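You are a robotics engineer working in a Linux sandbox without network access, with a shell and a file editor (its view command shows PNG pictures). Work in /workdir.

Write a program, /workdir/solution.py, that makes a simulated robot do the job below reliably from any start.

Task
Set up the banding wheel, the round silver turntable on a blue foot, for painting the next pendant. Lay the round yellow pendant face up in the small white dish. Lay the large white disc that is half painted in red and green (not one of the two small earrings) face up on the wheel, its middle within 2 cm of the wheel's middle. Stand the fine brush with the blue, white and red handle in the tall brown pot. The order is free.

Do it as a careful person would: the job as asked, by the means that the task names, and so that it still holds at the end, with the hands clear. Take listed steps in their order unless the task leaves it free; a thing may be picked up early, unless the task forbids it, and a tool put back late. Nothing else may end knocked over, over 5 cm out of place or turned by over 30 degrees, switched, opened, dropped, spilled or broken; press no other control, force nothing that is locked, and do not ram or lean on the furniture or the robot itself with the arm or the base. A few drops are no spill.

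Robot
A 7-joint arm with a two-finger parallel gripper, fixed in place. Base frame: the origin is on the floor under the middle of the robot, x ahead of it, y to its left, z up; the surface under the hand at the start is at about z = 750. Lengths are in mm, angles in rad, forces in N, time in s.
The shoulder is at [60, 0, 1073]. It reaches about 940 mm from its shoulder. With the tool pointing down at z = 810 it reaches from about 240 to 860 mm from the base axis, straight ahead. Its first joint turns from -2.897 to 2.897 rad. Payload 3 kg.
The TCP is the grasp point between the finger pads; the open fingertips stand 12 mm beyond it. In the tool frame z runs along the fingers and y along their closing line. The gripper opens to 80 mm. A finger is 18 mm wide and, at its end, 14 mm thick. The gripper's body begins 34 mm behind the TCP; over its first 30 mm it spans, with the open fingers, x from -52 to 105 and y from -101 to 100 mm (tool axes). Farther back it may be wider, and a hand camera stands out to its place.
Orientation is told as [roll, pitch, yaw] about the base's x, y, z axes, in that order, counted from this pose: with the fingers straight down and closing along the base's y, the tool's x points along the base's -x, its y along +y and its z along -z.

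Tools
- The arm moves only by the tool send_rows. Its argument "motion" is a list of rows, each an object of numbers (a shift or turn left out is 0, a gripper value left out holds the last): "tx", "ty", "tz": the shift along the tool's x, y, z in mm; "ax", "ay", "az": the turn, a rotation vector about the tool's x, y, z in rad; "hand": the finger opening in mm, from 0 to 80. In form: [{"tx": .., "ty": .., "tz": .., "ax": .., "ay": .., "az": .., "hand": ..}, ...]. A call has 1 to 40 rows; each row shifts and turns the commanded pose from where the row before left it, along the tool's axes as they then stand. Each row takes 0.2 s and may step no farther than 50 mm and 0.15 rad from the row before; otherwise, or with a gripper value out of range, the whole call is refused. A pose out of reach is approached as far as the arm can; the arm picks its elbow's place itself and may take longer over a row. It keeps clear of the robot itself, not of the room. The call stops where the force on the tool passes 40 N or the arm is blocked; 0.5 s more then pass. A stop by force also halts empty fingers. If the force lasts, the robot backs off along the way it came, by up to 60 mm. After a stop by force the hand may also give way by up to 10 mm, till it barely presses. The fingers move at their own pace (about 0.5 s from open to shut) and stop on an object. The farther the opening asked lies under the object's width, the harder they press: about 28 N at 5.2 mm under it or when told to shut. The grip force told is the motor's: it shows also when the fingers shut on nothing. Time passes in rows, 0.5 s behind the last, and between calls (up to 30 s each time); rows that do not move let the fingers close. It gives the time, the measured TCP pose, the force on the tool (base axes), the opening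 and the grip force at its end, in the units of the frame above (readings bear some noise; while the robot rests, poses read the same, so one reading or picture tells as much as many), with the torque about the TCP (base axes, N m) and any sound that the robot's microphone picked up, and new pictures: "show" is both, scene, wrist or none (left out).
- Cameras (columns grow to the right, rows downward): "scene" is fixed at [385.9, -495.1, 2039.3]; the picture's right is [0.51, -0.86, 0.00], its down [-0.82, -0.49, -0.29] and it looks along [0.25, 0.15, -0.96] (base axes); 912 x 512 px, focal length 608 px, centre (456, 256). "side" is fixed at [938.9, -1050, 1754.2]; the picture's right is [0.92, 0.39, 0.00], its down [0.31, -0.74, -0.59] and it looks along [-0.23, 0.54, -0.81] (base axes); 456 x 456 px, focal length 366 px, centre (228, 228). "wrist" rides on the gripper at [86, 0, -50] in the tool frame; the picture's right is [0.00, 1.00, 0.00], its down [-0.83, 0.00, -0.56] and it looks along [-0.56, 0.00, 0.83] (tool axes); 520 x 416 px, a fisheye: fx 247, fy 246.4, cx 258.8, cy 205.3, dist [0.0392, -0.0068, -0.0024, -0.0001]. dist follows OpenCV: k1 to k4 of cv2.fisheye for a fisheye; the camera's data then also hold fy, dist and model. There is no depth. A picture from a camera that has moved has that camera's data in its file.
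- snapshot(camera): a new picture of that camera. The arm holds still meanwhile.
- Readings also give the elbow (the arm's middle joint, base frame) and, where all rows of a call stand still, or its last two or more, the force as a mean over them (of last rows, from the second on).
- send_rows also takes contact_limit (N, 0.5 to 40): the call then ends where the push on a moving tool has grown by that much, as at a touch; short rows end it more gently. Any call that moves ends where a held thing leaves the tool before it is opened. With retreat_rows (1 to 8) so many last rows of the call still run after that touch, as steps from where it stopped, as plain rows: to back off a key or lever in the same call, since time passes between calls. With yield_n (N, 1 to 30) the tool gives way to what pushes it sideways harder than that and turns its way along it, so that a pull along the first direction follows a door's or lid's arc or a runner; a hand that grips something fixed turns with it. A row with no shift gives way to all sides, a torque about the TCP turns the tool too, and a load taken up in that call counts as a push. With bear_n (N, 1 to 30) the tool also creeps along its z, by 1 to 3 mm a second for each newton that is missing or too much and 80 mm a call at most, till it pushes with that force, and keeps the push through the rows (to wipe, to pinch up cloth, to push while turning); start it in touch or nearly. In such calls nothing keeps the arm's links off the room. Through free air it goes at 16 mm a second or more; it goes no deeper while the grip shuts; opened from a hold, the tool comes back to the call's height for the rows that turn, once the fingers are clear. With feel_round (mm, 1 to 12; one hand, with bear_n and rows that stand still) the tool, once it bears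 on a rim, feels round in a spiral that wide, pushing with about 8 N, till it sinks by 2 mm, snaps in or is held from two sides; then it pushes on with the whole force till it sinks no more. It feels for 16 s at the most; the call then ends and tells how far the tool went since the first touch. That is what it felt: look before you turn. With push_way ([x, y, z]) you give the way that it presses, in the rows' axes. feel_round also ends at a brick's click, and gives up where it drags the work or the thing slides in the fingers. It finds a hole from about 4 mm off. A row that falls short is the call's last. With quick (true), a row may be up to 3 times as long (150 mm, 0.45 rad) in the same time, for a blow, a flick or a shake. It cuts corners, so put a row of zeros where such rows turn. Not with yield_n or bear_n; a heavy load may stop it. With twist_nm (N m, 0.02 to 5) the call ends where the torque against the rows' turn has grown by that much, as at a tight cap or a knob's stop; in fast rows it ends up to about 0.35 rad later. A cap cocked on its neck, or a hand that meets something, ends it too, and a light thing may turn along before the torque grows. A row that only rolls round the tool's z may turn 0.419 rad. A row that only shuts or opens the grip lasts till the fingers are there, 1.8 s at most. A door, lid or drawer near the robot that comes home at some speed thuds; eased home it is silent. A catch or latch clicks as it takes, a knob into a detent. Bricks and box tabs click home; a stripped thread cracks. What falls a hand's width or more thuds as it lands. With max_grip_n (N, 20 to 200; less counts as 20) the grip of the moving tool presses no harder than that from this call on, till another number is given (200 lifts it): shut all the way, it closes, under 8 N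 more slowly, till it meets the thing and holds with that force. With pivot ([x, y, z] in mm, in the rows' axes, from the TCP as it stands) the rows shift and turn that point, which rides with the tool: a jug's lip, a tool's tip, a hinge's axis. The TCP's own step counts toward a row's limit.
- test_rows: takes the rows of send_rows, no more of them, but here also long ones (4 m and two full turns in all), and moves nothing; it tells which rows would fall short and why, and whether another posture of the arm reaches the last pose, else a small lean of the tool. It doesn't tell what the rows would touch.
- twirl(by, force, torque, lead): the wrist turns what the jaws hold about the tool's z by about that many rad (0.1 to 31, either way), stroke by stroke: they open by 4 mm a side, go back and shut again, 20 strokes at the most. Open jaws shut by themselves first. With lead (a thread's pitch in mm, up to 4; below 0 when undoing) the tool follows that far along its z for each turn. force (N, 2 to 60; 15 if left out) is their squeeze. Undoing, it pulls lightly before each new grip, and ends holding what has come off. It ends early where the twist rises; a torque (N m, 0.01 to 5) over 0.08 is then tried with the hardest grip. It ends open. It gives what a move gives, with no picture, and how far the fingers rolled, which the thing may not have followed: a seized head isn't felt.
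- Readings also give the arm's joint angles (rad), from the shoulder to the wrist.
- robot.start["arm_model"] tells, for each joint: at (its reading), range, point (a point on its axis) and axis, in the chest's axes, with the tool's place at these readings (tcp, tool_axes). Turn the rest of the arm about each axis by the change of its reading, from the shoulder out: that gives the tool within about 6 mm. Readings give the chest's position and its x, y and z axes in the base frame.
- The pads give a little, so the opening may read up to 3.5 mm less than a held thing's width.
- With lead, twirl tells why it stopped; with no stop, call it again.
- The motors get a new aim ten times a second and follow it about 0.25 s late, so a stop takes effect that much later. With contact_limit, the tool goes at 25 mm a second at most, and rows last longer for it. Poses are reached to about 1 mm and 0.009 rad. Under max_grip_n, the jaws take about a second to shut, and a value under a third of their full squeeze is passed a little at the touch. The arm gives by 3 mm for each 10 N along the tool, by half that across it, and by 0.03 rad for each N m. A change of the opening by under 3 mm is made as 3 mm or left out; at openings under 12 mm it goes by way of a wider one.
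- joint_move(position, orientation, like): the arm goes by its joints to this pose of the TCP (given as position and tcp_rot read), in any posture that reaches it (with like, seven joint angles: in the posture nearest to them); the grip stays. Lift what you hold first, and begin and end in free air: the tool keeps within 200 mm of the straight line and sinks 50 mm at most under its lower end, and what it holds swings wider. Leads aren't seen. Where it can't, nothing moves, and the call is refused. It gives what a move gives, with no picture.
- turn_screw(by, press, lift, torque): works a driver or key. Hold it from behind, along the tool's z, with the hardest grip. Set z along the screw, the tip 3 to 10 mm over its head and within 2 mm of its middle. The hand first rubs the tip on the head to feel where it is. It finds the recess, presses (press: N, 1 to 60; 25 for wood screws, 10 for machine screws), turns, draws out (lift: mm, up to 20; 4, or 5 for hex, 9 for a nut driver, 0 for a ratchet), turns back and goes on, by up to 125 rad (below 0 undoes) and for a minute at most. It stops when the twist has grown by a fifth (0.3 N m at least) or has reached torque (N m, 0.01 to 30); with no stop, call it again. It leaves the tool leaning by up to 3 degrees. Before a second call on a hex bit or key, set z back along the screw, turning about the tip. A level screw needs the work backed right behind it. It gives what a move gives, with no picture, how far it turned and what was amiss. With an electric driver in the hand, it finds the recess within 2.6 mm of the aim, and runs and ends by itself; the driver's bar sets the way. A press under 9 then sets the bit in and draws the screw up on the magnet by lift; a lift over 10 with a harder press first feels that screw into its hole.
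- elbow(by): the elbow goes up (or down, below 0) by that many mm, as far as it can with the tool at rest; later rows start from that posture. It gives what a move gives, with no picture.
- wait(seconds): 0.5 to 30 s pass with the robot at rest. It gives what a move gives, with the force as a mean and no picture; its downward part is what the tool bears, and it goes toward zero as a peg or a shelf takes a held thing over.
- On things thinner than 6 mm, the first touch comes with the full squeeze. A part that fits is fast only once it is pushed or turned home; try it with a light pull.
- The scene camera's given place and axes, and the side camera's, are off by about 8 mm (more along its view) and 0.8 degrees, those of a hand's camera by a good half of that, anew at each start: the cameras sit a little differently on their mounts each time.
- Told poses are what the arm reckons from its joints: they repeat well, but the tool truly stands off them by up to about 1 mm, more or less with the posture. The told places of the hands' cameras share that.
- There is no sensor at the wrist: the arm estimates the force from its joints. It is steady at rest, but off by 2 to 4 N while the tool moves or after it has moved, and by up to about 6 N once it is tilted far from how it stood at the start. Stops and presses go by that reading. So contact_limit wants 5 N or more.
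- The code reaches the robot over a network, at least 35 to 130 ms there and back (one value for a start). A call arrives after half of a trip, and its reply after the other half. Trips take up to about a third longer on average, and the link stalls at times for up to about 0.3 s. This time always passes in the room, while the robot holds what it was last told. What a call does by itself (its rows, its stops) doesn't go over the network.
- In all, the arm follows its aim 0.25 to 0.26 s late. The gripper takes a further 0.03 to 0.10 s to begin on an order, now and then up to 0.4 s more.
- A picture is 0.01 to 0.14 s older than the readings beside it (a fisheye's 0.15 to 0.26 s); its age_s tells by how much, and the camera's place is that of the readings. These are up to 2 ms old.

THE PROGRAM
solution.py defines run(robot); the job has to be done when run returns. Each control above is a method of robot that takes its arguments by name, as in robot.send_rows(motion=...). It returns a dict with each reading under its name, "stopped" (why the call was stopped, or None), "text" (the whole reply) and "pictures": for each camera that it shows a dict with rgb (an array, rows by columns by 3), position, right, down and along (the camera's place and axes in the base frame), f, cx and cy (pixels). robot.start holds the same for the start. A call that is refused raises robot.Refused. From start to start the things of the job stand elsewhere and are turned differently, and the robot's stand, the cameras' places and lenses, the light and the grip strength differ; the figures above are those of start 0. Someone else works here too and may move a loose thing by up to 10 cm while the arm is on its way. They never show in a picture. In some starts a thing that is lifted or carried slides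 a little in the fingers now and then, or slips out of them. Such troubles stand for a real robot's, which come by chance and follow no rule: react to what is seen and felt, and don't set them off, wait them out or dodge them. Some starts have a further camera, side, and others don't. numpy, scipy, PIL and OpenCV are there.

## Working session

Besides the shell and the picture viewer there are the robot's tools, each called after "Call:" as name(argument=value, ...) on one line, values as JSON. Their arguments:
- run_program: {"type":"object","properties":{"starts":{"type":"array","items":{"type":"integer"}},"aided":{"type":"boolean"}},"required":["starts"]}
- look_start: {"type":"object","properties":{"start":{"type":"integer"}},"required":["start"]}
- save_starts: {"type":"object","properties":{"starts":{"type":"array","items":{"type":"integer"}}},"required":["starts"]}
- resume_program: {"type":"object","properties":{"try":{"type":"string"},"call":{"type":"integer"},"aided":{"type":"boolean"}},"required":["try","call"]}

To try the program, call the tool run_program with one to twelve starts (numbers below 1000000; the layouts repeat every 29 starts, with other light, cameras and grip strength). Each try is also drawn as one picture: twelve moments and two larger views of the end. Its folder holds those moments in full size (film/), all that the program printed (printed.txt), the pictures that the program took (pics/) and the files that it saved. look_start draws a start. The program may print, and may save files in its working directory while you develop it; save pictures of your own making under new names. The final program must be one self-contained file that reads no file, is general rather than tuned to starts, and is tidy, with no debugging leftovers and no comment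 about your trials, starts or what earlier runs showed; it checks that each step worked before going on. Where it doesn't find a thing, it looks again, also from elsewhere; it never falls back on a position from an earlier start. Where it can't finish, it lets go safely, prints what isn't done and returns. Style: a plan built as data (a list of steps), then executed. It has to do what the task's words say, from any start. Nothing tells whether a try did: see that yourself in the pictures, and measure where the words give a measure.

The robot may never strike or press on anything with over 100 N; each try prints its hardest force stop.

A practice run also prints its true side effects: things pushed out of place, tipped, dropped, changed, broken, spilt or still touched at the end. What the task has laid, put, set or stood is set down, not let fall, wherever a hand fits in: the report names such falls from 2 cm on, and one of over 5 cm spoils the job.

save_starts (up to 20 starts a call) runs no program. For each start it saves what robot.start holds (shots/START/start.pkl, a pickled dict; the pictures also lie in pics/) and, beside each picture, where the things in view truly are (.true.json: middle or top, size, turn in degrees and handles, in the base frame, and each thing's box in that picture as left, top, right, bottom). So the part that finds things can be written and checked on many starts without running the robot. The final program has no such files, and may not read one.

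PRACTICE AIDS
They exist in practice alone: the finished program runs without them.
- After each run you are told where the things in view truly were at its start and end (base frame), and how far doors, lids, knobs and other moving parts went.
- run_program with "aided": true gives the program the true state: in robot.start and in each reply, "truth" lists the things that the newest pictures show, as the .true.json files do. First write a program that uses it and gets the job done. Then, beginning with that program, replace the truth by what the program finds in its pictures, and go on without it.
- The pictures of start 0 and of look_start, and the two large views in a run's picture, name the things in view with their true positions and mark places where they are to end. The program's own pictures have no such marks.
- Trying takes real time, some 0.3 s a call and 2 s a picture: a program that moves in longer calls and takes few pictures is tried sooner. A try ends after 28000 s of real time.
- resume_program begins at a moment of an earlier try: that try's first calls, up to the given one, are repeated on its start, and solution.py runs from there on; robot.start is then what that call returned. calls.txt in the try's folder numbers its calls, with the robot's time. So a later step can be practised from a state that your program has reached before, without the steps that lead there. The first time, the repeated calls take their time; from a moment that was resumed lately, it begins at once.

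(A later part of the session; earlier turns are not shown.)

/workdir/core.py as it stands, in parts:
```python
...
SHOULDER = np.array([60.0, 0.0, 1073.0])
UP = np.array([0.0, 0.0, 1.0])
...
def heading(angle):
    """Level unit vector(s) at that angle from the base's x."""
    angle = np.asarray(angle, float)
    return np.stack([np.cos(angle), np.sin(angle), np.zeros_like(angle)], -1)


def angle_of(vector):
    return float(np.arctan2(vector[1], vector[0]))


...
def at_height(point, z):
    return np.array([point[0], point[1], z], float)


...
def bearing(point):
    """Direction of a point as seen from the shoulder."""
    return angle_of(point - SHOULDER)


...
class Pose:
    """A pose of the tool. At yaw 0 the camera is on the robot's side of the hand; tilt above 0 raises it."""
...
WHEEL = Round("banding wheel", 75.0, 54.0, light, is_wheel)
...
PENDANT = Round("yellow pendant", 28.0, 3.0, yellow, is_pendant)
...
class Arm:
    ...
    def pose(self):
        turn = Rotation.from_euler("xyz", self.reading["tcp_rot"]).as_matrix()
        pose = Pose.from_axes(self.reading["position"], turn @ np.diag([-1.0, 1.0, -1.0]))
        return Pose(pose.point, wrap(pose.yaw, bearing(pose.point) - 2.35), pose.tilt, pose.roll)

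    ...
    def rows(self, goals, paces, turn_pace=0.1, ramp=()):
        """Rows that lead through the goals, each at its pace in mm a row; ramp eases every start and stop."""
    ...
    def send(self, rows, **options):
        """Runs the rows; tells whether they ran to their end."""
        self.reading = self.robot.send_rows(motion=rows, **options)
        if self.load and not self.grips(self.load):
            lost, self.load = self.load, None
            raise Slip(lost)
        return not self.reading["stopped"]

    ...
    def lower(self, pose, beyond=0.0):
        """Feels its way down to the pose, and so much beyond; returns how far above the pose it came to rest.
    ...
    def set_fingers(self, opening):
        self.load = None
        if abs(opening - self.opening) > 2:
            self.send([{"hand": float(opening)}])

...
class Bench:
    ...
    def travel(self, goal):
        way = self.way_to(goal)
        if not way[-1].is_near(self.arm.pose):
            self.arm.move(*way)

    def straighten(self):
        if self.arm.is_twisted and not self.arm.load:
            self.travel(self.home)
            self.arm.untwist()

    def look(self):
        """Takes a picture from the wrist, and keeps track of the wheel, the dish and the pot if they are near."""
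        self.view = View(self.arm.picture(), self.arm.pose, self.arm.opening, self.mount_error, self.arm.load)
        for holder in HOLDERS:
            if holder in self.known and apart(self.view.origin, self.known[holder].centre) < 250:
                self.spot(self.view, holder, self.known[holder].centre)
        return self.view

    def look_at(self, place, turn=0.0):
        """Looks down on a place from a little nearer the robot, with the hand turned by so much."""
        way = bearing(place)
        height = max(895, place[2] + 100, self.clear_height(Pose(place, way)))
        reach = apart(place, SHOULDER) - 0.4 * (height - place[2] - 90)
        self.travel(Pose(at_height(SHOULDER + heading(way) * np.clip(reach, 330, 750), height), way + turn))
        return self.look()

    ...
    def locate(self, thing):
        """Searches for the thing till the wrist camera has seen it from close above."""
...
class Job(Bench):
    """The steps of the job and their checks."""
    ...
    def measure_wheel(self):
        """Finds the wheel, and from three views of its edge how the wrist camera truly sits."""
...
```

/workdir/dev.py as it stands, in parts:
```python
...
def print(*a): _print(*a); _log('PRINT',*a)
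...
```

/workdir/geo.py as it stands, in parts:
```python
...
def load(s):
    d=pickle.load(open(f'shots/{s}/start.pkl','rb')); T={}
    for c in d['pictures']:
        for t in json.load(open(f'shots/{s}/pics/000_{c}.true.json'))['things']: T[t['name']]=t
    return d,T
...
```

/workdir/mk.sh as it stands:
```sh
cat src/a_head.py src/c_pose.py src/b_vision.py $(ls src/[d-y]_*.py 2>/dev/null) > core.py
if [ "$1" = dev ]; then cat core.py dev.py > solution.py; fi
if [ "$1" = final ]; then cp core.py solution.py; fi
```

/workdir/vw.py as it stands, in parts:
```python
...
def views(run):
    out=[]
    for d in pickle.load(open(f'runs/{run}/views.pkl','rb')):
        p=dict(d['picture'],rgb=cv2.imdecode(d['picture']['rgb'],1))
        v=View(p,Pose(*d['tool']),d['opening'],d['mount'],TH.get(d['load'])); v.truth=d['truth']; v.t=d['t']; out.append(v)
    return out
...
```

Call:
run_program(starts=[23,24,25,27,28,6,16], aided=true)

```text
start 23: the program ran to its end; ended at 189 s after 88 calls; force stops 0; side effects: none; picture: runs/029_start23/film.png
truly, at the start (base frame, mm): yellow pendant middle [596.0, 186.0, 805.0], turned 81.0 degrees; mixing dish middle [715.0, -220.0, 763.0], turned 72.0 degrees; half-painted pendant middle [514.0, -529.0, 751.0], turned 153.0 degrees; banding wheel top top [630.0, 210.0, 804.0], turned -90.0 degrees; fine paint brush middle [636.0, -470.0, 753.0], turned 117.0 degrees; brush pot middle [589.0, -219.0, 797.0], turned 40.0 degrees; bangle stand middle [1030.0, -773.0, 865.0], turned 95.0 degrees; flat paint brush middle [555.0, -15.0, 754.0], turned -98.0 degrees; resin brush middle [588.0, -15.0, 753.0], turned -94.0 degrees
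truly, at the end (base frame, mm): yellow pendant middle [715.0, -220.0, 755.0], turned 0.0 degrees; mixing dish middle [715.0, -220.0, 763.0], turned 72.0 degrees; half-painted pendant middle [629.0, 210.0, 805.0], turned -141.0 degrees; banding wheel top top [630.0, 210.0, 804.0], turned -97.0 degrees; fine paint brush middle [597.0, -198.0, 835.0], turned 63.0 degrees; brush pot middle [589.0, -219.0, 797.0], turned 40.0 degrees; bangle stand middle [1030.0, -773.0, 865.0], turned 95.0 degrees; flat paint brush middle [555.0, -15.0, 754.0], turned -98.0 degrees; resin brush middle [588.0, -15.0, 753.0], turned -94.0 degrees
truly, parts that move: banding wheel turns from 0 (shut) to 360 (open) degrees: -0 at the start, -7.3 to 1.4 on the way, -7.2 at the end

start 24: the program ran to its end; ended at 196 s after 90 calls; force stops 0; side effects: none; picture: runs/029_start24/film.png
truly, at the start (base frame, mm): yellow pendant middle [407.0, 661.0, 805.0], turned 117.0 degrees; mixing dish middle [681.0, 490.0, 763.0], turned 41.0 degrees; half-painted pendant middle [742.0, 228.0, 751.0], turned -56.0 degrees; banding wheel top top [403.0, 629.0, 804.0], turned -45.0 degrees; fine paint brush middle [888.0, 153.0, 753.0], turned 162.0 degrees; brush pot middle [750.0, 377.0, 797.0], turned -14.0 degrees; bangle stand middle [1402.0, 214.0, 865.0], turned -57.0 degrees
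truly, at the end (base frame, mm): yellow pendant middle [681.0, 491.0, 755.0], turned 105.0 degrees; mixing dish middle [681.0, 491.0, 763.0], turned 41.0 degrees; half-painted pendant middle [404.0, 628.0, 805.0], turned -14.0 degrees; banding wheel top top [403.0, 629.0, 804.0], turned -44.0 degrees; fine paint brush middle [742.0, 398.0, 835.0], turned 107.0 degrees; brush pot middle [750.0, 377.0, 797.0], turned -14.0 degrees; bangle stand middle [1402.0, 214.0, 865.0], turned -57.0 degrees
truly, parts that move: banding wheel turns from 0 (shut) to 360 (open) degrees: 0 at the start, -0.3 to 0.8 on the way, 0.5 at the end

start 25: the program ran to its end; ended at 214 s after 98 calls; force stops 0; side effects: none; picture: runs/029_start25/film.png
truly, at the start (base frame, mm): yellow pendant middle [309.0, 665.0, 805.0], turned -132.0 degrees; mixing dish middle [614.0, 428.0, 763.0], turned 49.0 degrees; half-painted pendant middle [585.0, 287.0, 751.0], turned 5.0 degrees; banding wheel top top [332.0, 629.0, 804.0], turned -45.0 degrees; fine paint brush middle [817.0, 153.0, 753.0], turned 162.0 degrees; brush pot middle [723.0, 321.0, 797.0], turned -128.0 degrees; bangle stand middle [1282.0, 236.0, 865.0], turned -45.0 degrees; green paint jar middle [804.0, 211.0, 768.0], turned -53.0 degrees; green paint jar lid middle [813.0, 181.0, 755.0], turned -45.0 degrees
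truly, at the end (base frame, mm): yellow pendant middle [614.0, 428.0, 755.0], turned -110.0 degrees; mixing dish middle [614.0, 428.0, 763.0], turned 49.0 degrees; half-painted pendant middle [331.0, 629.0, 805.0], turned 52.0 degrees; banding wheel top top [332.0, 629.0, 804.0], turned -42.0 degrees; fine paint brush middle [718.0, 343.0, 835.0], turned 110.0 degrees; brush pot middle [723.0, 321.0, 797.0], turned -128.0 degrees; bangle stand middle [1282.0, 236.0, 865.0], turned -45.0 degrees; green paint jar middle [804.0, 211.0, 768.0], turned -53.0 degrees; green paint jar lid middle [813.0, 181.0, 755.0], turned -45.0 degrees
truly, parts that move: banding wheel turns from 0 (shut) to 360 (open) degrees: 0 at the start, 0 to 3.8 on the way, 3.2 at the end
Again (lay the yellow pendant in the dish): the yellow pendant has moved

start 27: the program ran to its end; ended at 189 s after 87 calls; force stops 0; side effects: none; picture: runs/029_start27/film.png
truly, at the start (base frame, mm): yellow pendant middle [360.0, 652.0, 805.0], turned 16.0 degrees; mixing dish middle [580.0, 455.0, 763.0], turned -137.0 degrees; half-painted pendant middle [755.0, 293.0, 751.0], turned -105.0 degrees; banding wheel top top [332.0, 629.0, 804.0], turned -45.0 degrees; fine paint brush middle [817.0, 153.0, 753.0], turned 162.0 degrees; brush pot middle [612.0, 182.0, 797.0], turned 63.0 degrees; bangle stand middle [1239.0, 281.0, 865.0], turned -44.0 degrees; flat paint brush middle [438.0, 417.0, 754.0], turned -53.0 degrees; resin brush middle [462.0, 441.0, 753.0], turned -49.0 degrees; banding wheel middle [332.0, 629.0, 798.0], turned to 0.0 degrees (shut 0.0, open 360.0); banding wheel base middle [332.0, 629.0, 768.0], turned -45.0 degrees
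truly, at the end (base frame, mm): yellow pendant middle [581.0, 455.0, 755.0], turned 19.0 degrees; mixing dish middle [581.0, 455.0, 763.0], turned -137.0 degrees; half-painted pendant middle [333.0, 629.0, 805.0], turned -61.0 degrees; banding wheel top top [332.0, 630.0, 804.0], turned -59.0 degrees; fine paint brush middle [601.0, 202.0, 835.0], turned 108.0 degrees; brush pot middle [612.0, 182.0, 797.0], turned 63.0 degrees; bangle stand middle [1239.0, 281.0, 865.0], turned -44.0 degrees; flat paint brush middle [438.0, 417.0, 754.0], turned -53.0 degrees; resin brush middle [462.0, 441.0, 753.0], turned -49.0 degrees; banding wheel middle [332.0, 630.0, 798.0], turned to -13.6 degrees (shut 0.0, open 360.0); banding wheel base middle [332.0, 630.0, 768.0], turned -45.0 degrees
truly, parts that move: banding wheel turns from 0 (shut) to 360 (open) degrees: 0 at the start, -13.6 to 0 on the way, -13.6 at the end

start 28: the program ran to its end; ended at 197 s after 96 calls; force stops 0; side effects: none; picture: runs/029_start28/film.png
truly, at the start (base frame, mm): yellow pendant middle [595.0, 262.0, 805.0], turned 167.0 degrees; mixing dish middle [709.0, -46.0, 763.0], turned -107.0 degrees; half-painted pendant middle [552.0, -219.0, 751.0], turned 111.0 degrees; banding wheel top top [630.0, 260.0, 804.0], turned -90.0 degrees; fine paint brush middle [636.0, -420.0, 753.0], turned 117.0 degrees; brush pot middle [566.0, -108.0, 797.0], turned -179.0 degrees; bangle stand middle [1055.0, -709.0, 865.0], turned -99.0 degrees; flat paint brush middle [555.0, 35.0, 754.0], turned -98.0 degrees; resin brush middle [588.0, 35.0, 753.0], turned -94.0 degrees
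truly, at the end (base frame, mm): yellow pendant middle [711.0, -47.0, 755.0], turned -178.0 degrees; mixing dish middle [711.0, -46.0, 763.0], turned -106.0 degrees; half-painted pendant middle [630.0, 261.0, 805.0], turned 90.0 degrees; banding wheel top top [630.0, 260.0, 804.0], turned -94.0 degrees; fine paint brush middle [572.0, -87.0, 835.0], turned 70.0 degrees; brush pot middle [566.0, -108.0, 797.0], turned -179.0 degrees; bangle stand middle [1055.0, -709.0, 865.0], turned -99.0 degrees; flat paint brush middle [555.0, 35.0, 754.0], turned -98.0 degrees; resin brush middle [588.0, 35.0, 753.0], turned -94.0 degrees
truly, parts that move: banding wheel turns from 0 (shut) to 360 (open) degrees: -0 at the start, -3.5 to 0.5 on the way, -3.5 at the end
Again (lay the yellow pendant in the dish): the yellow pendant has moved

start 6: the program ran to its end; ended at 190 s after 89 calls; force stops 0; side effects: none; picture: runs/029_start6/film.png
truly, at the start (base frame, mm): yellow pendant middle [610.0, 281.0, 805.0], turned 48.0 degrees; mixing dish middle [698.0, -102.0, 763.0], turned -96.0 degrees; half-painted pendant middle [528.0, -262.0, 751.0], turned -144.0 degrees; banding wheel top top [630.0, 260.0, 804.0], turned -90.0 degrees; fine paint brush middle [636.0, -420.0, 753.0], turned 117.0 degrees; brush pot middle [566.0, -148.0, 797.0], turned -44.0 degrees; bangle stand middle [1023.0, -690.0, 865.0], turned -90.0 degrees
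truly, at the end (base frame, mm): yellow pendant middle [698.0, -102.0, 755.0], turned 4.0 degrees; mixing dish middle [698.0, -102.0, 763.0], turned -96.0 degrees; half-painted pendant middle [630.0, 261.0, 805.0], turned -125.0 degrees; banding wheel top top [630.0, 260.0, 804.0], turned -91.0 degrees; fine paint brush middle [622.0, -158.0, 835.0], turned 66.0 degrees; brush pot middle [612.0, -177.0, 797.0], turned -41.0 degrees; bangle stand middle [1023.0, -690.0, 865.0], turned -90.0 degrees
truly, parts that move: banding wheel turns from 0 (shut) to 360 (open) degrees: -0 at the start, -1.5 to 1.7 on the way, -1.5 at the end

start 16: the program ran to its end; ended at 214 s after 98 calls; force stops 0; side effects: none; picture: runs/029_start16/film.png
truly, at the start (base frame, mm): yellow pendant middle [684.0, 243.0, 805.0], turned 136.0 degrees; mixing dish middle [706.0, 14.0, 763.0], turned -2.0 degrees; half-painted pendant middle [573.0, -451.0, 751.0], turned -21.0 degrees; banding wheel top top [680.0, 210.0, 804.0], turned -90.0 degrees; fine paint brush middle [686.0, -470.0, 753.0], turned 117.0 degrees; brush pot middle [572.0, -260.0, 797.0], turned -56.0 degrees; bangle stand middle [1118.0, -786.0, 865.0], turned 82.0 degrees
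truly, at the end (base frame, mm): yellow pendant middle [706.0, 14.0, 755.0], turned -119.0 degrees; mixing dish middle [706.0, 14.0, 763.0], turned -2.0 degrees; half-painted pendant middle [681.0, 211.0, 805.0], turned 39.0 degrees; banding wheel top top [680.0, 210.0, 804.0], turned -93.0 degrees; fine paint brush middle [581.0, -240.0, 835.0], turned 59.0 degrees; brush pot middle [572.0, -260.0, 797.0], turned -56.0 degrees; bangle stand middle [1118.0, -786.0, 865.0], turned 82.0 degrees
truly, parts that move: banding wheel turns from 0 (shut) to 360 (open) degrees: 0 at the start, -3.2 to 0 on the way, -3.2 at the end
Again (lay the yellow pendant in the dish): the yellow pendant left the fingers
```

```bash
cd /workdir && cat > t17.py <<'E'
import pickle,sys
for r in sys.argv[1:]:
    D=pickle.load(open(f'runs/{r}/views.pkl','rb')); out=[]
    for i,d in enumerate(D):
        w=d['truth'].get('banding wheel top')
        if w: out.append((i,d['t'],w.get('turn') or w.get('yaw') or w))
    print(r,out[:1],[(i,t,w if not isinstance(w,dict) else [v for k,v in w.items() if 'turn' in k or 'yaw' in k]) for i,t,w in out][:24])
E
python3 t17.py 029_start27 029_start23 | cut -c1-1500; sed -n '/CHOOSE the yellow/,/CHOOSE the white/p' runs/029_start27/log.txt | cut -c1-160
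```

```text
029_start27 [(0, 4.0, -45.0)] [(0, 4.0, -45.0), (1, 8.2, -45.0), (2, 14.5, -45.0), (3, 19.8, -45.0), (4, 23.6, -45.0), (5, 28.5, -45.0), (6, 35.5, -45.0), (7, 46.0, -58.0), (8, 49.0, -58.0), (9, 52.7, -58.0), (10, 62.0, -58.0), (11, 65.6, -58.0), (12, 70.3, -58.0), (13, 76.9, -58.0), (14, 85.0, -58.0), (15, 99.2, -58.0), (16, 101.8, -58.0), (17, 105.2, -59.0), (18, 111.5, -59.0), (19, 117.4, -59.0), (20, 121.9, -59.0), (21, 128.4, -59.0), (22, 139.4, -59.0), (23, 152.2, -59.0)]
029_start23 [(0, 4.5, -90.0)] [(0, 4.5, -90.0), (1, 8.5, -90.0), (2, 14.7, -90.0), (3, 20.3, -90.0), (4, 23.2, -90.0), (5, 27.7, -90.0), (6, 35.6, -90.0), (7, 46.7, -95.0), (8, 49.8, -95.0), (9, 53.4, -95.0), (10, 61.5, -95.0), (11, 66.0, -95.0), (12, 70.5, -95.0), (13, 76.9, -95.0), (14, 84.5, -95.0), (15, 99.6, -95.0), (16, 102.0, -95.0), (17, 105.4, -97.0), (18, 111.7, -97.0), (19, 117.8, -97.0), (20, 122.3, -97.0), (21, 128.7, -97.0), (22, 139.0, -97.0), (23, 152.2, -97.0)]
CHOOSE the yellow pendant cost 0.5 rank 0 [360. 652. 816.] [60.  0.] stretch 632 
  t 32.1 11  [360.4 652.3 876.7] [60.  0.] w 80.1 0.1 F [-1.2, -0.6, 0.3]   q3 0.396
  t 32.9 1  [360.4 652.4 876.8] [60. -0.] w 74.0 0.1 F [-1.1, -0.6, 0.3]   q3 0.396
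  t 34.7 6 guard [359.7 651.6 851.5] [60.  0.] w 74.0 0.0 F [-0.9, -0.4, -0.2]   q3 0.358
LOOK 6
 spot yellow pendant (array([360.2, 652.1, 807. ]), 0.99)
  t 39.2 13 guard [359.9 651.8 815.9] [60.  0.] w 74.0 0.0 F [-0.9, -0.2, 0.3] stopped in row 13: touch   q3 0.34
  t 41.1 3  [359.9 651.7 815.9] [60.  0.] w 54.4 42.9 F [-1.0, -0.1, -0.2]   q3 0.34
CHOOSE the white dish cost 0.0 rank 0 [580. 454. 788.] [95.  0.] stretch 607 
```

```bash
cd /workdir && cat > exp6.py <<'E'

def run(robot):
    job=Job(robot); arm=job.arm
    job.measure_wheel(); c=job.known[WHEEL].centre
    s=job.locate(PENDANT); a=angle_of(s.centre-c)+np.pi-0.6
    arm.set_fingers(0); P=lambda a,dz: Pose(c+55*heading(a)+(12.5+dz)*UP,bearing(c)+.6)
    job.travel(P(a,0)); arm.lower(P(a,0),beyond=4)
    z=arm.pose.point[2]-816.5-0.6
    arm.send(arm.rows([P(a+b,z) for b in np.arange(.1,1.25,.1)],5.0)); job.travel(arm.pose); job.look()
    for k in range(4):
        for reach, angles in ((640, np.linspace(-1.0, 1.2, 4)), (420, np.linspace(1.2, -1.0, 3))):
            for an in angles:
                pl=at_height(SHOULDER+reach*heading(an),950); job.travel(Pose(pl,an))
        print(arm.reading['joint angles'])
        if arm.is_twisted:
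            job.straighten(); print('after',arm.reading['joint angles'],arm.reading['position'],arm.reading['stopped']); break
    job.look_at(c)
E
cat core.py exp6.py dev.py > solution.py
```

```text
(no output)
```

Call:
run_program(starts=[2], aided=true)

```text
start 2: the program ran to its end; ended at 130 s after 44 calls; force stops 0; side effects: none; picture: runs/030_start2/film.png
truly, at the start (base frame, mm): yellow pendant middle [296.0, 694.0, 805.0], turned 73.0 degrees; mixing dish middle [573.0, 481.0, 763.0], turned -29.0 degrees; half-painted pendant middle [646.0, 161.0, 751.0], turned 151.0 degrees; banding wheel top top [297.0, 665.0, 804.0], turned -45.0 degrees; fine paint brush middle [782.0, 188.0, 753.0], turned 162.0 degrees; brush pot middle [617.0, 317.0, 797.0], turned 6.0 degrees; bangle stand middle [1275.0, 247.0, 865.0], turned 143.0 degrees; flat paint brush middle [403.0, 453.0, 754.0], turned -53.0 degrees; resin brush middle [426.0, 476.0, 753.0], turned -49.0 degrees
truly, at the end (base frame, mm): yellow pendant middle [288.0, 654.0, 805.0], turned 130.0 degrees; mixing dish middle [573.0, 481.0, 763.0], turned -29.0 degrees; half-painted pendant middle [646.0, 161.0, 751.0], turned 151.0 degrees; banding wheel top top [297.0, 665.0, 804.0], turned 12.0 degrees; fine paint brush middle [782.0, 188.0, 753.0], turned 162.0 degrees; brush pot middle [617.0, 317.0, 797.0], turned 6.0 degrees; bangle stand middle [1275.0, 247.0, 865.0], turned 143.0 degrees
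truly, parts that move: banding wheel turns from 0 (shut) to 360 (open) degrees: 0 at the start, -0.5 to 59 on the way, 57.1 at the end
[-0.468, -0.218, -0.55, 2.627, -0.171, 0.712, 0.126]
[-0.485, -0.216, -0.532, 2.63, -0.166, 0.707, 0.117]
[-0.529, -0.218, -0.483, 2.628, -0.162, 0.717, 0.126]
[-0.586, -0.213, -0.428, 2.635, -0.138, 0.7, 0.103]
```

```bash
cd /workdir && cat > exp6.py <<'E'

def run(robot):
    job=Job(robot); arm=job.arm
    job.travel(Pose(np.array([500.,200,1000]),.5))
    for k in range(3):
        arm.reading=robot.elbow(by=-120); print(arm.reading['joint angles'],arm.reading['elbow'])
        if arm.is_twisted: break
    job.straighten(); print('after',arm.reading['joint angles'],arm.reading['position'],arm.reading['stopped'],robot.start['joint angles'])
    job.measure_wheel(); print(job.measured)
E
cat core.py exp6.py dev.py > solution.py
```

```text
(no output)
```

Call:
run_program(starts=[22], aided=true)

```text
start 22: the program ran to its end; ended at 23 s after 10 calls; force stops 0; side effects: none; picture: runs/031_start22/film.png
truly, at the start (base frame, mm): yellow pendant middle [662.0, 225.0, 805.0], turned 81.0 degrees; mixing dish middle [557.0, -180.0, 763.0], turned -134.0 degrees; half-painted pendant middle [522.0, -442.0, 751.0], turned -158.0 degrees; banding wheel top top [630.0, 210.0, 804.0], turned -90.0 degrees; fine paint brush middle [636.0, -470.0, 753.0], turned 117.0 degrees; brush pot middle [711.0, -210.0, 797.0], turned 4.0 degrees; bangle stand middle [1022.0, -740.0, 865.0], turned -90.0 degrees; pencil middle [530.0, 270.0, 754.0], turned -86.0 degrees; banding wheel middle [630.0, 210.0, 798.0], turned to 0.0 degrees (shut 0.0, open 360.0)
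truly, at the end (base frame, mm): yellow pendant middle [662.0, 225.0, 805.0], turned 81.0 degrees; mixing dish middle [557.0, -180.0, 763.0], turned -134.0 degrees; half-painted pendant middle [522.0, -442.0, 751.0], turned -158.0 degrees; banding wheel top top [630.0, 210.0, 804.0], turned -90.0 degrees; fine paint brush middle [636.0, -470.0, 753.0], turned 117.0 degrees; brush pot middle [711.0, -210.0, 797.0], turned 4.0 degrees; bangle stand middle [1022.0, -740.0, 865.0], turned -90.0 degrees; banding wheel middle [630.0, 210.0, 798.0], turned to 0.0 degrees (shut 0.0, open 360.0); banding wheel base middle [630.0, 210.0, 768.0], turned -90.0 degrees; pencil middle [530.0, 270.0, 754.0], turned -86.0 degrees; round pendant blank middle [800.0, 170.0, 751.0], turned -75.0 degrees; sanding block middle [770.0, 330.0, 765.0], turned -6.0 degrees; square pendant blank middle [750.0, 60.0, 752.0], turned -84.0 degrees; resin brush middle [588.0, -15.0, 753.0], turned -94.0 degrees; flat paint brush middle [555.0, -15.0, 754.0], turned -98.0 degrees; square pendant blank middle [835.0, 70.0, 752.0], turned -99.0 degrees
truly, parts that move: banding wheel turns from 0 (shut) to 360 (open) degrees: 0 at the start, 0 to 0 on the way, 0 at the end
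[1.977, -0.899, -1.391, 2.304, -0.944, 1.255, 0.599] [229.2, -186.0, 1281.0]
after [0.853, -0.621, -0.173, 2.539, -0.106, 1.215, 0.749] [348.7, 220.5, 1115.0] None [0.864, -0.621, -0.183, 2.536, -0.112, 1.222, 0.756]
True
```

```bash
cd /workdir && sh mk.sh dev && cat > t18.py <<'E'
import glob,re,sys
for f in sorted(glob.glob('runs/*/log.txt')):
    if not f[5:8]>=sys.argv[1]: continue
    L=open(f).read().split('\n'); t0=None; out=[]; last=None
    for l in L:
        m=re.match(r'  t ([\d.]+) (\d+) (guard)? *\[(.*?)\] \[(.*?)\] w ([\d.]+) ([\d.]+)',l)
        if not m: continue
        t,w,g=float(m[1]),float(m[6]),float(m[7])
        if t0 is None and g>10 and w>1.5 and m[2]=='3': t0=t; kind='B' if w<9 else 'P' if w<60 else 'D'
        elif t0 is not None and ('left the tool' in l or w<1): out.append(f"{kind}:LOST{'g' if m[3] else ''}@{t-t0:.1f}"); t0=None
        elif t0 is not None and g<5: out.append(f'{kind}:{t-t0:.0f}'); t0=None
    if any('LOST' in o for o in out): print(f[5:-8],' '.join(out))
E
python3 t18.py 011
```

```text
011_start17 P:LOST@4.4 P:14 D:15 B:23
013_start1 P:LOST@3.2 P:12 D:LOSTg@9.3 B:23
013_start2 P:14 D:LOST@7.5 B:22
013_start26 P:14 D:LOST@2.7 D:13 B:11 B:28
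013_start7 P:15 D:14 B:12 B:LOST@12.4 B:51 B:46 B:LOST@13.7 B:LOST@14.0 B:36
013_start8 P:13 D:LOST@3.1 D:15 B:LOST@1.2 B:23
022_start13 P:14 D:LOST@3.7 D:15 B:22
022_start2 P:LOST@3.5 D:12 D:12 D:12 D:12 D:12 D:12 D:12 D:12 D:12 D:12 D:12 D:12 B:20
026_start2 P:LOST@3.8
028_start19 P:LOST@4.2 P:15 D:LOST@2.3 D:LOST@1.8 D:14 B:12 B:22
028_start21 P:LOST@7.8 P:LOST@7.3 P:LOST@2.3 P:17 D:LOST@6.9 D:12 B:21
028_start22 P:13 D:LOST@1.6 D:LOST@4.3 D:LOST@1.6 D:LOST@1.7 D:LOST@5.8 D:15 B:LOST@1.9 B:23
029_start16 P:LOST@9.3 D:18 B:20
```

Call:
run_program(starts=[100,101,102,103,104,105,106,107,108,109,110,111], aided=true)

```text
start 100: the program ran to its end; ended at 270 s after 126 calls; force stops 0; side effects: none; picture: runs/032_start100/film.png
truly, at the start (base frame, mm): yellow pendant middle [266.0, 655.0, 805.0], turned -10.0 degrees; mixing dish middle [486.0, 530.0, 763.0], turned 143.0 degrees; half-painted pendant middle [649.0, 146.0, 751.0], turned -43.0 degrees; banding wheel top top [297.0, 665.0, 804.0], turned -45.0 degrees; fine paint brush middle [782.0, 188.0, 753.0], turned 162.0 degrees; brush pot middle [632.0, 443.0, 797.0], turned -132.0 degrees; bangle stand middle [1309.0, 257.0, 865.0], turned -61.0 degrees
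truly, at the end (base frame, mm): yellow pendant middle [488.0, 533.0, 755.0], turned 28.0 degrees; mixing dish middle [488.0, 533.0, 763.0], turned 143.0 degrees; half-painted pendant middle [296.0, 664.0, 805.0], turned -55.0 degrees; banding wheel top top [297.0, 665.0, 804.0], turned -47.0 degrees; fine paint brush middle [617.0, 459.0, 835.0], turned 124.0 degrees; brush pot middle [632.0, 443.0, 797.0], turned -132.0 degrees; bangle stand middle [1309.0, 257.0, 865.0], turned -61.0 degrees
truly, parts that move: banding wheel turns from 0 (shut) to 360 (open) degrees: -0 at the start, -1.8 to -0 on the way, -1.8 at the end
Again (lay the half-painted disc on the wheel): the half-painted disc has moved
Again (lay the half-painted disc on the wheel): the half-painted disc left the fingers
Again (lay the half-painted disc on the wheel): the half-painted disc left the fingers

start 101: the program ran to its end; ended at 196 s after 97 calls; force stops 0; side effects: none; picture: runs/032_start101/film.png
truly, at the start (base frame, mm): yellow pendant middle [345.0, 612.0, 805.0], turned 37.0 degrees; mixing dish middle [633.0, 438.0, 763.0], turned -6.0 degrees; half-painted pendant middle [779.0, 58.0, 751.0], turned 43.0 degrees; banding wheel top top [332.0, 629.0, 804.0], turned -45.0 degrees; fine paint brush middle [817.0, 153.0, 753.0], turned 162.0 degrees; brush pot middle [575.0, 317.0, 797.0], turned -33.0 degrees; bangle stand middle [1282.0, 236.0, 865.0], turned -45.0 degrees; pencil middle [219.0, 601.0, 754.0], turned -41.0 degrees; banding wheel middle [332.0, 629.0, 798.0], turned to -0.0 degrees (shut 0.0, open 360.0); flat paint brush middle [438.0, 417.0, 754.0], turned -53.0 degrees; banding wheel base middle [332.0, 629.0, 768.0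], turned -45.0 degrees; resin brush middle [462.0, 441.0, 753.0], turned -49.0 degrees
truly, at the end (base frame, mm): yellow pendant middle [633.0, 438.0, 755.0], turned -29.0 degrees; mixing dish middle [633.0, 438.0, 763.0], turned -6.0 degrees; half-painted pendant middle [333.0, 630.0, 805.0], turned 104.0 degrees; banding wheel top top [332.0, 629.0, 804.0], turned -45.0 degrees; fine paint brush middle [563.0, 336.0, 834.0], turned 121.0 degrees; brush pot middle [575.0, 317.0, 797.0], turned -33.0 degrees; bangle stand middle [1282.0, 236.0, 865.0], turned -45.0 degrees; pencil middle [219.0, 601.0, 754.0], turned -41.0 degrees; banding wheel middle [332.0, 629.0, 798.0], turned to 0.1 degrees (shut 0.0, open 360.0); flat paint brush middle [438.0, 417.0, 754.0], turned -53.0 degrees; banding wheel base middle [332.0, 629.0, 768.0], turned -45.0 degrees; resin brush middle [462.0, 441.0, 753.0], turned -49.0 degrees
truly, parts that move: banding wheel turns from 0 (shut) to 360 (open) degrees: -0 at the start, -0.2 to 0.6 on the way, 0.1 at the end
Again (lay the yellow pendant in the dish): the yellow pendant has moved

start 102: the program ran to its end; ended at 319 s after 138 calls; force stops 0; side effects: none; picture: runs/032_start102/film.png
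truly, at the start (base frame, mm): yellow pendant middle [416.0, 615.0, 805.0], turned 76.0 degrees; mixing dish middle [612.0, 486.0, 763.0], turned -164.0 degrees; half-painted pendant middle [619.0, 256.0, 751.0], turned -74.0 degrees; banding wheel top top [403.0, 629.0, 804.0], turned -45.0 degrees; fine paint brush middle [888.0, 153.0, 753.0], turned 162.0 degrees; brush pot middle [751.0, 233.0, 797.0], turned -36.0 degrees; bangle stand middle [1410.0, 231.0, 865.0], turned -74.0 degrees; flat paint brush middle [509.0, 417.0, 754.0], turned -53.0 degrees; resin brush middle [532.0, 441.0, 753.0], turned -49.0 degrees
truly, at the end (base frame, mm): yellow pendant middle [612.0, 486.0, 755.0], turned 179.0 degrees; mixing dish middle [612.0, 486.0, 763.0], turned -164.0 degrees; half-painted pendant middle [403.0, 629.0, 805.0], turned -1.0 degrees; banding wheel top top [403.0, 629.0, 804.0], turned -43.0 degrees; fine paint brush middle [748.0, 255.0, 835.0], turned 105.0 degrees; brush pot middle [751.0, 233.0, 797.0], turned -36.0 degrees; bangle stand middle [1410.0, 231.0, 865.0], turned -74.0 degrees; flat paint brush middle [509.0, 417.0, 754.0], turned -53.0 degrees; resin brush middle [532.0, 441.0, 753.0], turned -49.0 degrees
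truly, parts that move: banding wheel turns from 0 (shut) to 360 (open) degrees: -0 at the start, -0 to 2.3 on the way, 2.1 at the end
Again (stand the fine brush in the pot): the fine brush left the fingers

start 103: the program ran to its end; ended at 205 s after 95 calls; force stops 0; side effects: none; picture: runs/032_start103/film.png
truly, at the start (base frame, mm): yellow pendant middle [684.0, 243.0, 805.0], turned 136.0 degrees; mixing dish middle [706.0, 14.0, 763.0], turned -2.0 degrees; half-painted pendant middle [573.0, -451.0, 751.0], turned -21.0 degrees; banding wheel top top [680.0, 210.0, 804.0], turned -90.0 degrees; fine paint brush middle [686.0, -470.0, 753.0], turned 117.0 degrees; brush pot middle [572.0, -260.0, 797.0], turned -56.0 degrees; bangle stand middle [1118.0, -786.0, 865.0], turned 82.0 degrees; pencil middle [580.0, 270.0, 754.0], turned -86.0 degrees; banding wheel middle [680.0, 210.0, 798.0], turned to 0.0 degrees (shut 0.0, open 360.0); flat paint brush middle [605.0, -15.0, 754.0], turned -98.0 degrees; resin brush middle [638.0, -15.0, 753.0], turned -94.0 degrees
truly, at the end (base frame, mm): yellow pendant middle [706.0, 14.0, 755.0], turned -124.0 degrees; mixing dish middle [706.0, 14.0, 763.0], turned -2.0 degrees; half-painted pendant middle [680.0, 210.0, 805.0], turned 39.0 degrees; banding wheel top top [680.0, 210.0, 804.0], turned -91.0 degrees; fine paint brush middle [587.0, -244.0, 835.0], turned 58.0 degrees; brush pot middle [572.0, -260.0, 797.0], turned -56.0 degrees; bangle stand middle [1118.0, -786.0, 865.0], turned 82.0 degrees; pencil middle [580.0, 270.0, 754.0], turned -86.0 degrees; banding wheel middle [680.0, 210.0, 798.0], turned to -1.0 degrees (shut 0.0, open 360.0); flat paint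 brush middle [605.0, -15.0, 754.0], turned -98.0 degrees; resin brush middle [638.0, -15.0, 753.0], turned -94.0 degrees
truly, parts that move: banding wheel turns from 0 (shut) to 360 (open) degrees: 0 at the start, -1.2 to 0.2 on the way, -1 at the end

start 104: the program ran to its end; ended at 314 s after 134 calls; force stops 0; side effects: none; picture: runs/032_start104/film.png
truly, at the start (base frame, mm): yellow pendant middle [332.0, 595.0, 805.0], turned -62.0 degrees; mixing dish middle [575.0, 432.0, 763.0], turned 140.0 degrees; half-painted pendant middle [899.0, 236.0, 751.0], turned 40.0 degrees; banding wheel top top [368.0, 594.0, 804.0], turned -45.0 degrees; fine paint brush middle [853.0, 117.0, 753.0], turned 162.0 degrees; brush pot middle [619.0, 287.0, 797.0], turned -160.0 degrees; bangle stand middle [1317.0, 200.0, 865.0], turned -45.0 degrees; flat paint brush middle [474.0, 382.0, 754.0], turned -53.0 degrees; resin brush middle [497.0, 405.0, 753.0], turned -49.0 degrees
truly, at the end (base frame, mm): yellow pendant middle [575.0, 432.0, 755.0], turned -9.0 degrees; mixing dish middle [575.0, 432.0, 763.0], turned 140.0 degrees; half-painted pendant middle [899.0, 236.0, 751.0], turned 40.0 degrees; banding wheel top top [368.0, 594.0, 804.0], turned -45.0 degrees; fine paint brush middle [691.0, 270.0, 835.0], turned 104.0 degrees; brush pot middle [692.0, 247.0, 797.0], turned -159.0 degrees; bangle stand middle [1317.0, 200.0, 865.0], turned -45.0 degrees; flat paint brush middle [474.0, 382.0, 754.0], turned -53.0 degrees; resin brush middle [497.0, 405.0, 753.0], turned -49.0 degrees
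truly, parts that move: banding wheel turns from 0 (shut) to 360 (open) degrees: -0 at the start, -0.6 to -0 on the way, -0.1 at the end
Again (lay the half-painted disc on the wheel): the hand cannot get at the half-painted disc
Again (lay the half-painted disc on the wheel): the hand cannot get at the half-painted disc
Again (lay the half-painted disc on the wheel): the hand cannot get at the half-painted disc
Again (lay the half-painted disc on the wheel): the hand cannot get at the half-painted disc
Again (lay the half-painted disc on the wheel): the hand cannot get at the half-painted disc
Again (lay the half-painted disc on the wheel): the hand cannot get at the half-painted disc
Again (lay the half-painted disc on the wheel): the hand cannot get at the half-painted disc
Again (lay the half-painted disc on the wheel): the hand cannot get at the half-painted disc
Again (lay the half-painted disc on the wheel): the hand cannot get at the half-painted disc
Again (lay the half-painted disc on the wheel): the hand cannot get at the half-painted disc
Again (lay the half-painted disc on the wheel): the hand cannot get at the half-painted disc
Again (lay the half-painted disc on the wheel): the hand cannot get at the half-painted disc
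Not done: lay the half-painted disc on the wheel

start 105: the program ran to its end; ended at 216 s after 102 calls; force stops 0; side effects: none; picture: runs/032_start105/film.png
truly, at the start (base frame, mm): yellow pendant middle [368.0, 632.0, 805.0], turned -117.0 degrees; mixing dish middle [690.0, 453.0, 763.0], turned -143.0 degrees; half-painted pendant middle [623.0, 274.0, 751.0], turned 6.0 degrees; banding wheel top top [403.0, 629.0, 804.0], turned -45.0 degrees; fine paint brush middle [888.0, 153.0, 753.0], turned 162.0 degrees; brush pot middle [753.0, 315.0, 797.0], turned -30.0 degrees; bangle stand middle [1352.0, 235.0, 865.0], turned -45.0 degrees; flat paint brush middle [509.0, 417.0, 754.0], turned -53.0 degrees; resin brush middle [532.0, 441.0, 753.0], turned -49.0 degrees; banding wheel middle [403.0, 629.0, 798.0], turned to -0.0 degrees (shut 0.0, open 360.0); pencil middle [290.0, 601.0, 754.0], turned -41.0 degrees; banding wheel base middle [403.0, 629.0, 768.0], turned -45.0 degrees
truly, at the end (base frame, mm): yellow pendant middle [690.0, 453.0, 755.0], turned -60.0 degrees; mixing dish middle [690.0, 452.0, 763.0], turned -143.0 degrees; half-painted pendant middle [404.0, 629.0, 805.0], turned 88.0 degrees; banding wheel top top [403.0, 629.0, 804.0], turned -45.0 degrees; fine paint brush middle [750.0, 337.0, 835.0], turned 104.0 degrees; brush pot middle [753.0, 315.0, 797.0], turned -30.0 degrees; bangle stand middle [1352.0, 235.0, 865.0], turned -45.0 degrees; flat paint brush middle [509.0, 417.0, 754.0], turned -53.0 degrees; resin brush middle [532.0, 441.0, 753.0], turned -49.0 degrees; banding wheel middle [403.0, 629.0, 798.0], turned to 0.3 degrees (shut 0.0, open 360.0); pencil middle [290.0, 601.0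, 754.0], turned -41.0 degrees; banding wheel base middle [403.0, 629.0, 768.0], turned -45.0 degrees
truly, parts that move: banding wheel turns from 0 (shut) to 360 (open) degrees: -0 at the start, -0.8 to 0.3 on the way, 0.3 at the end
Again (lay the half-painted disc on the wheel): the half-painted disc has moved

start 106: the program ran to its end; ended at 347 s after 169 calls; force stops 0; side effects: pendant was dropped, not set down; half-painted pendant was let fall 6 cm into its place; picture: runs/032_start106/film.png
truly, at the start (base frame, mm): yellow pendant middle [382.0, 561.0, 805.0], turned -89.0 degrees; mixing dish middle [490.0, 511.0, 763.0], turned -136.0 degrees; half-painted pendant middle [643.0, 394.0, 751.0], turned -30.0 degrees; banding wheel top top [367.0, 594.0, 804.0], turned -45.0 degrees; fine paint brush middle [853.0, 118.0, 753.0], turned 162.0 degrees; brush pot middle [671.0, 157.0, 797.0], turned 38.0 degrees; bangle stand middle [1317.0, 200.0, 865.0], turned -45.0 degrees
truly, at the end (base frame, mm): yellow pendant middle [490.0, 511.0, 755.0], turned -97.0 degrees; mixing dish middle [490.0, 511.0, 763.0], turned -136.0 degrees; half-painted pendant middle [368.0, 593.0, 805.0], turned 66.0 degrees; banding wheel top top [368.0, 594.0, 804.0], turned -41.0 degrees; fine paint brush middle [670.0, 179.0, 835.0], turned 96.0 degrees; brush pot middle [671.0, 157.0, 797.0], turned 38.0 degrees; bangle stand middle [1317.0, 200.0, 865.0], turned -45.0 degrees
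truly, parts that move: banding wheel turns from 0 (shut) to 360 (open) degrees: -0 at the start, -0 to 3.8 on the way, 3.8 at the end
Again (lay the yellow pendant in the dish): the yellow pendant has moved
Again (lay the yellow pendant in the dish): the yellow pendant left the fingers
Again (lay the half-painted disc on the wheel): the half-painted disc left the fingers
Again (lay the half-painted disc on the wheel): the half-painted disc left the fingers
Again (lay the half-painted disc on the wheel): the half-painted disc left the fingers
Again (stand the fine brush in the pot): the fine brush has moved

start 107: the program ran to its end; ended at 229 s after 107 calls; force stops 0; side effects: pendant was dropped, not set down; half-painted pendant was let fall 6 cm into its place; picture: runs/032_start107/film.png
truly, at the start (base frame, mm): yellow pendant middle [322.0, 592.0, 805.0], turned 119.0 degrees; mixing dish middle [627.0, 416.0, 763.0], turned 117.0 degrees; half-painted pendant middle [675.0, 243.0, 751.0], turned 32.0 degrees; banding wheel top top [332.0, 629.0, 804.0], turned -45.0 degrees; fine paint brush middle [818.0, 153.0, 753.0], turned 162.0 degrees; brush pot middle [744.0, 338.0, 797.0], turned -174.0 degrees; bangle stand middle [1326.0, 250.0, 865.0], turned -48.0 degrees
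truly, at the end (base frame, mm): yellow pendant middle [627.0, 416.0, 755.0], turned 51.0 degrees; mixing dish middle [627.0, 417.0, 763.0], turned 117.0 degrees; half-painted pendant middle [333.0, 629.0, 805.0], turned 78.0 degrees; banding wheel top top [332.0, 629.0, 804.0], turned -39.0 degrees; fine paint brush middle [736.0, 359.0, 834.0], turned 109.0 degrees; brush pot middle [744.0, 338.0, 797.0], turned -174.0 degrees; bangle stand middle [1326.0, 250.0, 865.0], turned -48.0 degrees
truly, parts that move: banding wheel turns from 0 (shut) to 360 (open) degrees: -0 at the start, -0 to 6.2 on the way, 6.1 at the end
Again (lay the yellow pendant in the dish): the yellow pendant has moved
  return _methods._mean(a, axis=axis, dtype=dtype,
  ret = ret.dtype.type(ret / rcount)
Again (lay the half-painted disc on the wheel): the half-painted disc left the fingers

start 108: the program ran to its end; ended at 207 s after 96 calls; force stops 0; side effects: none; picture: runs/032_start108/film.png
truly, at the start (base frame, mm): yellow pendant middle [358.0, 650.0, 805.0], turned 171.0 degrees; mixing dish middle [667.0, 407.0, 763.0], turned -27.0 degrees; half-painted pendant middle [634.0, 181.0, 751.0], turned -158.0 degrees; banding wheel top top [332.0, 629.0, 804.0], turned -45.0 degrees; fine paint brush middle [817.0, 153.0, 753.0], turned 162.0 degrees; brush pot middle [738.0, 323.0, 797.0], turned -128.0 degrees; bangle stand middle [1326.0, 244.0, 865.0], turned -38.0 degrees
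truly, at the end (base frame, mm): yellow pendant middle [667.0, 407.0, 755.0], turned -180.0 degrees; mixing dish middle [667.0, 407.0, 763.0], turned -27.0 degrees; half-painted pendant middle [332.0, 630.0, 805.0], turned -109.0 degrees; banding wheel top top [332.0, 629.0, 804.0], turned -45.0 degrees; fine paint brush middle [732.0, 344.0, 835.0], turned 114.0 degrees; brush pot middle [738.0, 323.0, 797.0], turned -128.0 degrees; bangle stand middle [1326.0, 244.0, 865.0], turned -38.0 degrees
truly, parts that move: banding wheel turns from 0 (shut) to 360 (open) degrees: 0 at the start, -0.9 to 0 on the way, -0.2 at the end
Again (lay the yellow pendant in the dish): the yellow pendant has moved

start 109: the program ran to its end; ended at 190 s after 88 calls; force stops 0; side effects: none; picture: runs/032_start109/film.png
truly, at the start (base frame, mm): yellow pendant middle [662.0, 225.0, 805.0], turned 81.0 degrees; mixing dish middle [557.0, -180.0, 763.0], turned -134.0 degrees; half-painted pendant middle [522.0, -442.0, 751.0], turned -158.0 degrees; banding wheel top top [630.0, 210.0, 804.0], turned -90.0 degrees; fine paint brush middle [636.0, -470.0, 753.0], turned 117.0 degrees; brush pot middle [711.0, -210.0, 797.0], turned 5.0 degrees; bangle stand middle [1023.0, -740.0, 865.0], turned -90.0 degrees; flat paint brush middle [555.0, -15.0, 754.0], turned -98.0 degrees; resin brush middle [588.0, -15.0, 753.0], turned -94.0 degrees
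truly, at the end (base frame, mm): yellow pendant middle [558.0, -180.0, 755.0], turned 84.0 degrees; mixing dish middle [558.0, -180.0, 763.0], turned -134.0 degrees; half-painted pendant middle [630.0, 209.0, 805.0], turned -94.0 degrees; banding wheel top top [630.0, 210.0, 804.0], turned -90.0 degrees; fine paint brush middle [722.0, -191.0, 835.0], turned 63.0 degrees; brush pot middle [711.0, -210.0, 797.0], turned 5.0 degrees; bangle stand middle [1023.0, -740.0, 865.0], turned -90.0 degrees; flat paint brush middle [555.0, -15.0, 754.0], turned -98.0 degrees; resin brush middle [588.0, -15.0, 753.0], turned -94.0 degrees
truly, parts that move: banding wheel turns from 0 (shut) to 360 (open) degrees: 0 at the start, -0.1 to 0.8 on the way, -0.1 at the end

start 110: the program ran to its end; ended at 237 s after 109 calls; force stops 0; side effects: none; picture: runs/032_start110/film.png
truly, at the start (base frame, mm): yellow pendant middle [596.0, 186.0, 805.0], turned 81.0 degrees; mixing dish middle [715.0, -220.0, 763.0], turned 72.0 degrees; half-painted pendant middle [514.0, -529.0, 751.0], turned 153.0 degrees; banding wheel top top [630.0, 210.0, 804.0], turned -90.0 degrees; fine paint brush middle [636.0, -470.0, 753.0], turned 117.0 degrees; brush pot middle [589.0, -219.0, 797.0], turned 40.0 degrees; bangle stand middle [1030.0, -772.0, 865.0], turned 95.0 degrees; pencil middle [530.0, 270.0, 754.0], turned -86.0 degrees; banding wheel middle [630.0, 210.0, 798.0], turned to -0.0 degrees (shut 0.0, open 360.0); flat paint brush middle [555.0, -15.0, 754.0], turned -98.0 degrees; banding wheel base middle [630.0, 210.0, 768.0], turned -90.0 degrees; resin brush middle [588.0, -15.0, 753.0], turned -94.0 degrees
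truly, at the end (base frame, mm): yellow pendant middle [715.0, -220.0, 755.0], turned 3.0 degrees; mixing dish middle [715.0, -220.0, 763.0], turned 72.0 degrees; half-painted pendant middle [630.0, 210.0, 805.0], turned -137.0 degrees; banding wheel top top [630.0, 210.0, 804.0], turned -87.0 degrees; fine paint brush middle [598.0, -198.0, 835.0], turned 61.0 degrees; brush pot middle [589.0, -219.0, 797.0], turned 40.0 degrees; bangle stand middle [1030.0, -772.0, 865.0], turned 95.0 degrees; pencil middle [530.0, 270.0, 754.0], turned -86.0 degrees; banding wheel middle [630.0, 210.0, 798.0], turned to 3.1 degrees (shut 0.0, open 360.0); flat paint brush middle [555.0, -15.0, 754.0], turned -98.0 degrees; banding wheel base middle [630.0, 210.0, 768.0], turned -90.0 degrees; resin brush middle [588.0, -15.0, 753.0], turned -94.0 degrees
truly, parts that move: banding wheel turns from 0 (shut) to 360 (open) degrees: -0 at the start, -0 to 3.4 on the way, 3.1 at the end
Again (measure the wheel): the wheel's edge does not show
Again (measure the wheel): the wheel's edge does not show

start 111: the program ran to its end; ended at 193 s after 88 calls; force stops 0; side effects: none; picture: runs/032_start111/film.png
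truly, at the start (base frame, mm): yellow pendant middle [406.0, 661.0, 805.0], turned 117.0 degrees; mixing dish middle [681.0, 490.0, 763.0], turned 41.0 degrees; half-painted pendant middle [742.0, 228.0, 751.0], turned -56.0 degrees; banding wheel top top [403.0, 629.0, 804.0], turned -45.0 degrees; fine paint brush middle [888.0, 153.0, 753.0], turned 162.0 degrees; brush pot middle [750.0, 377.0, 797.0], turned -14.0 degrees; bangle stand middle [1402.0, 214.0, 865.0], turned -57.0 degrees; pencil middle [290.0, 601.0, 754.0], turned -41.0 degrees; banding wheel middle [403.0, 629.0, 798.0], turned to 0.0 degrees (shut 0.0, open 360.0); banding wheel base middle [403.0, 629.0, 768.0], turned -45.0 degrees
truly, at the end (base frame, mm): yellow pendant middle [682.0, 490.0, 755.0], turned 107.0 degrees; mixing dish middle [681.0, 491.0, 763.0], turned 41.0 degrees; half-painted pendant middle [402.0, 630.0, 805.0], turned -13.0 degrees; banding wheel top top [403.0, 629.0, 804.0], turned -46.0 degrees; fine paint brush middle [741.0, 398.0, 835.0], turned 108.0 degrees; brush pot middle [750.0, 377.0, 797.0], turned -14.0 degrees; bangle stand middle [1402.0, 214.0, 865.0], turned -57.0 degrees; pencil middle [290.0, 601.0, 754.0], turned -41.0 degrees; banding wheel middle [403.0, 629.0, 798.0], turned to -0.6 degrees (shut 0.0, open 360.0); banding wheel base middle [403.0, 629.0, 768.0], turned -45.0 degrees
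truly, parts that move: banding wheel turns from 0 (shut) to 360 (open) degrees: 0 at the start, -0.6 to 0 on the way, -0.6 at the end
```

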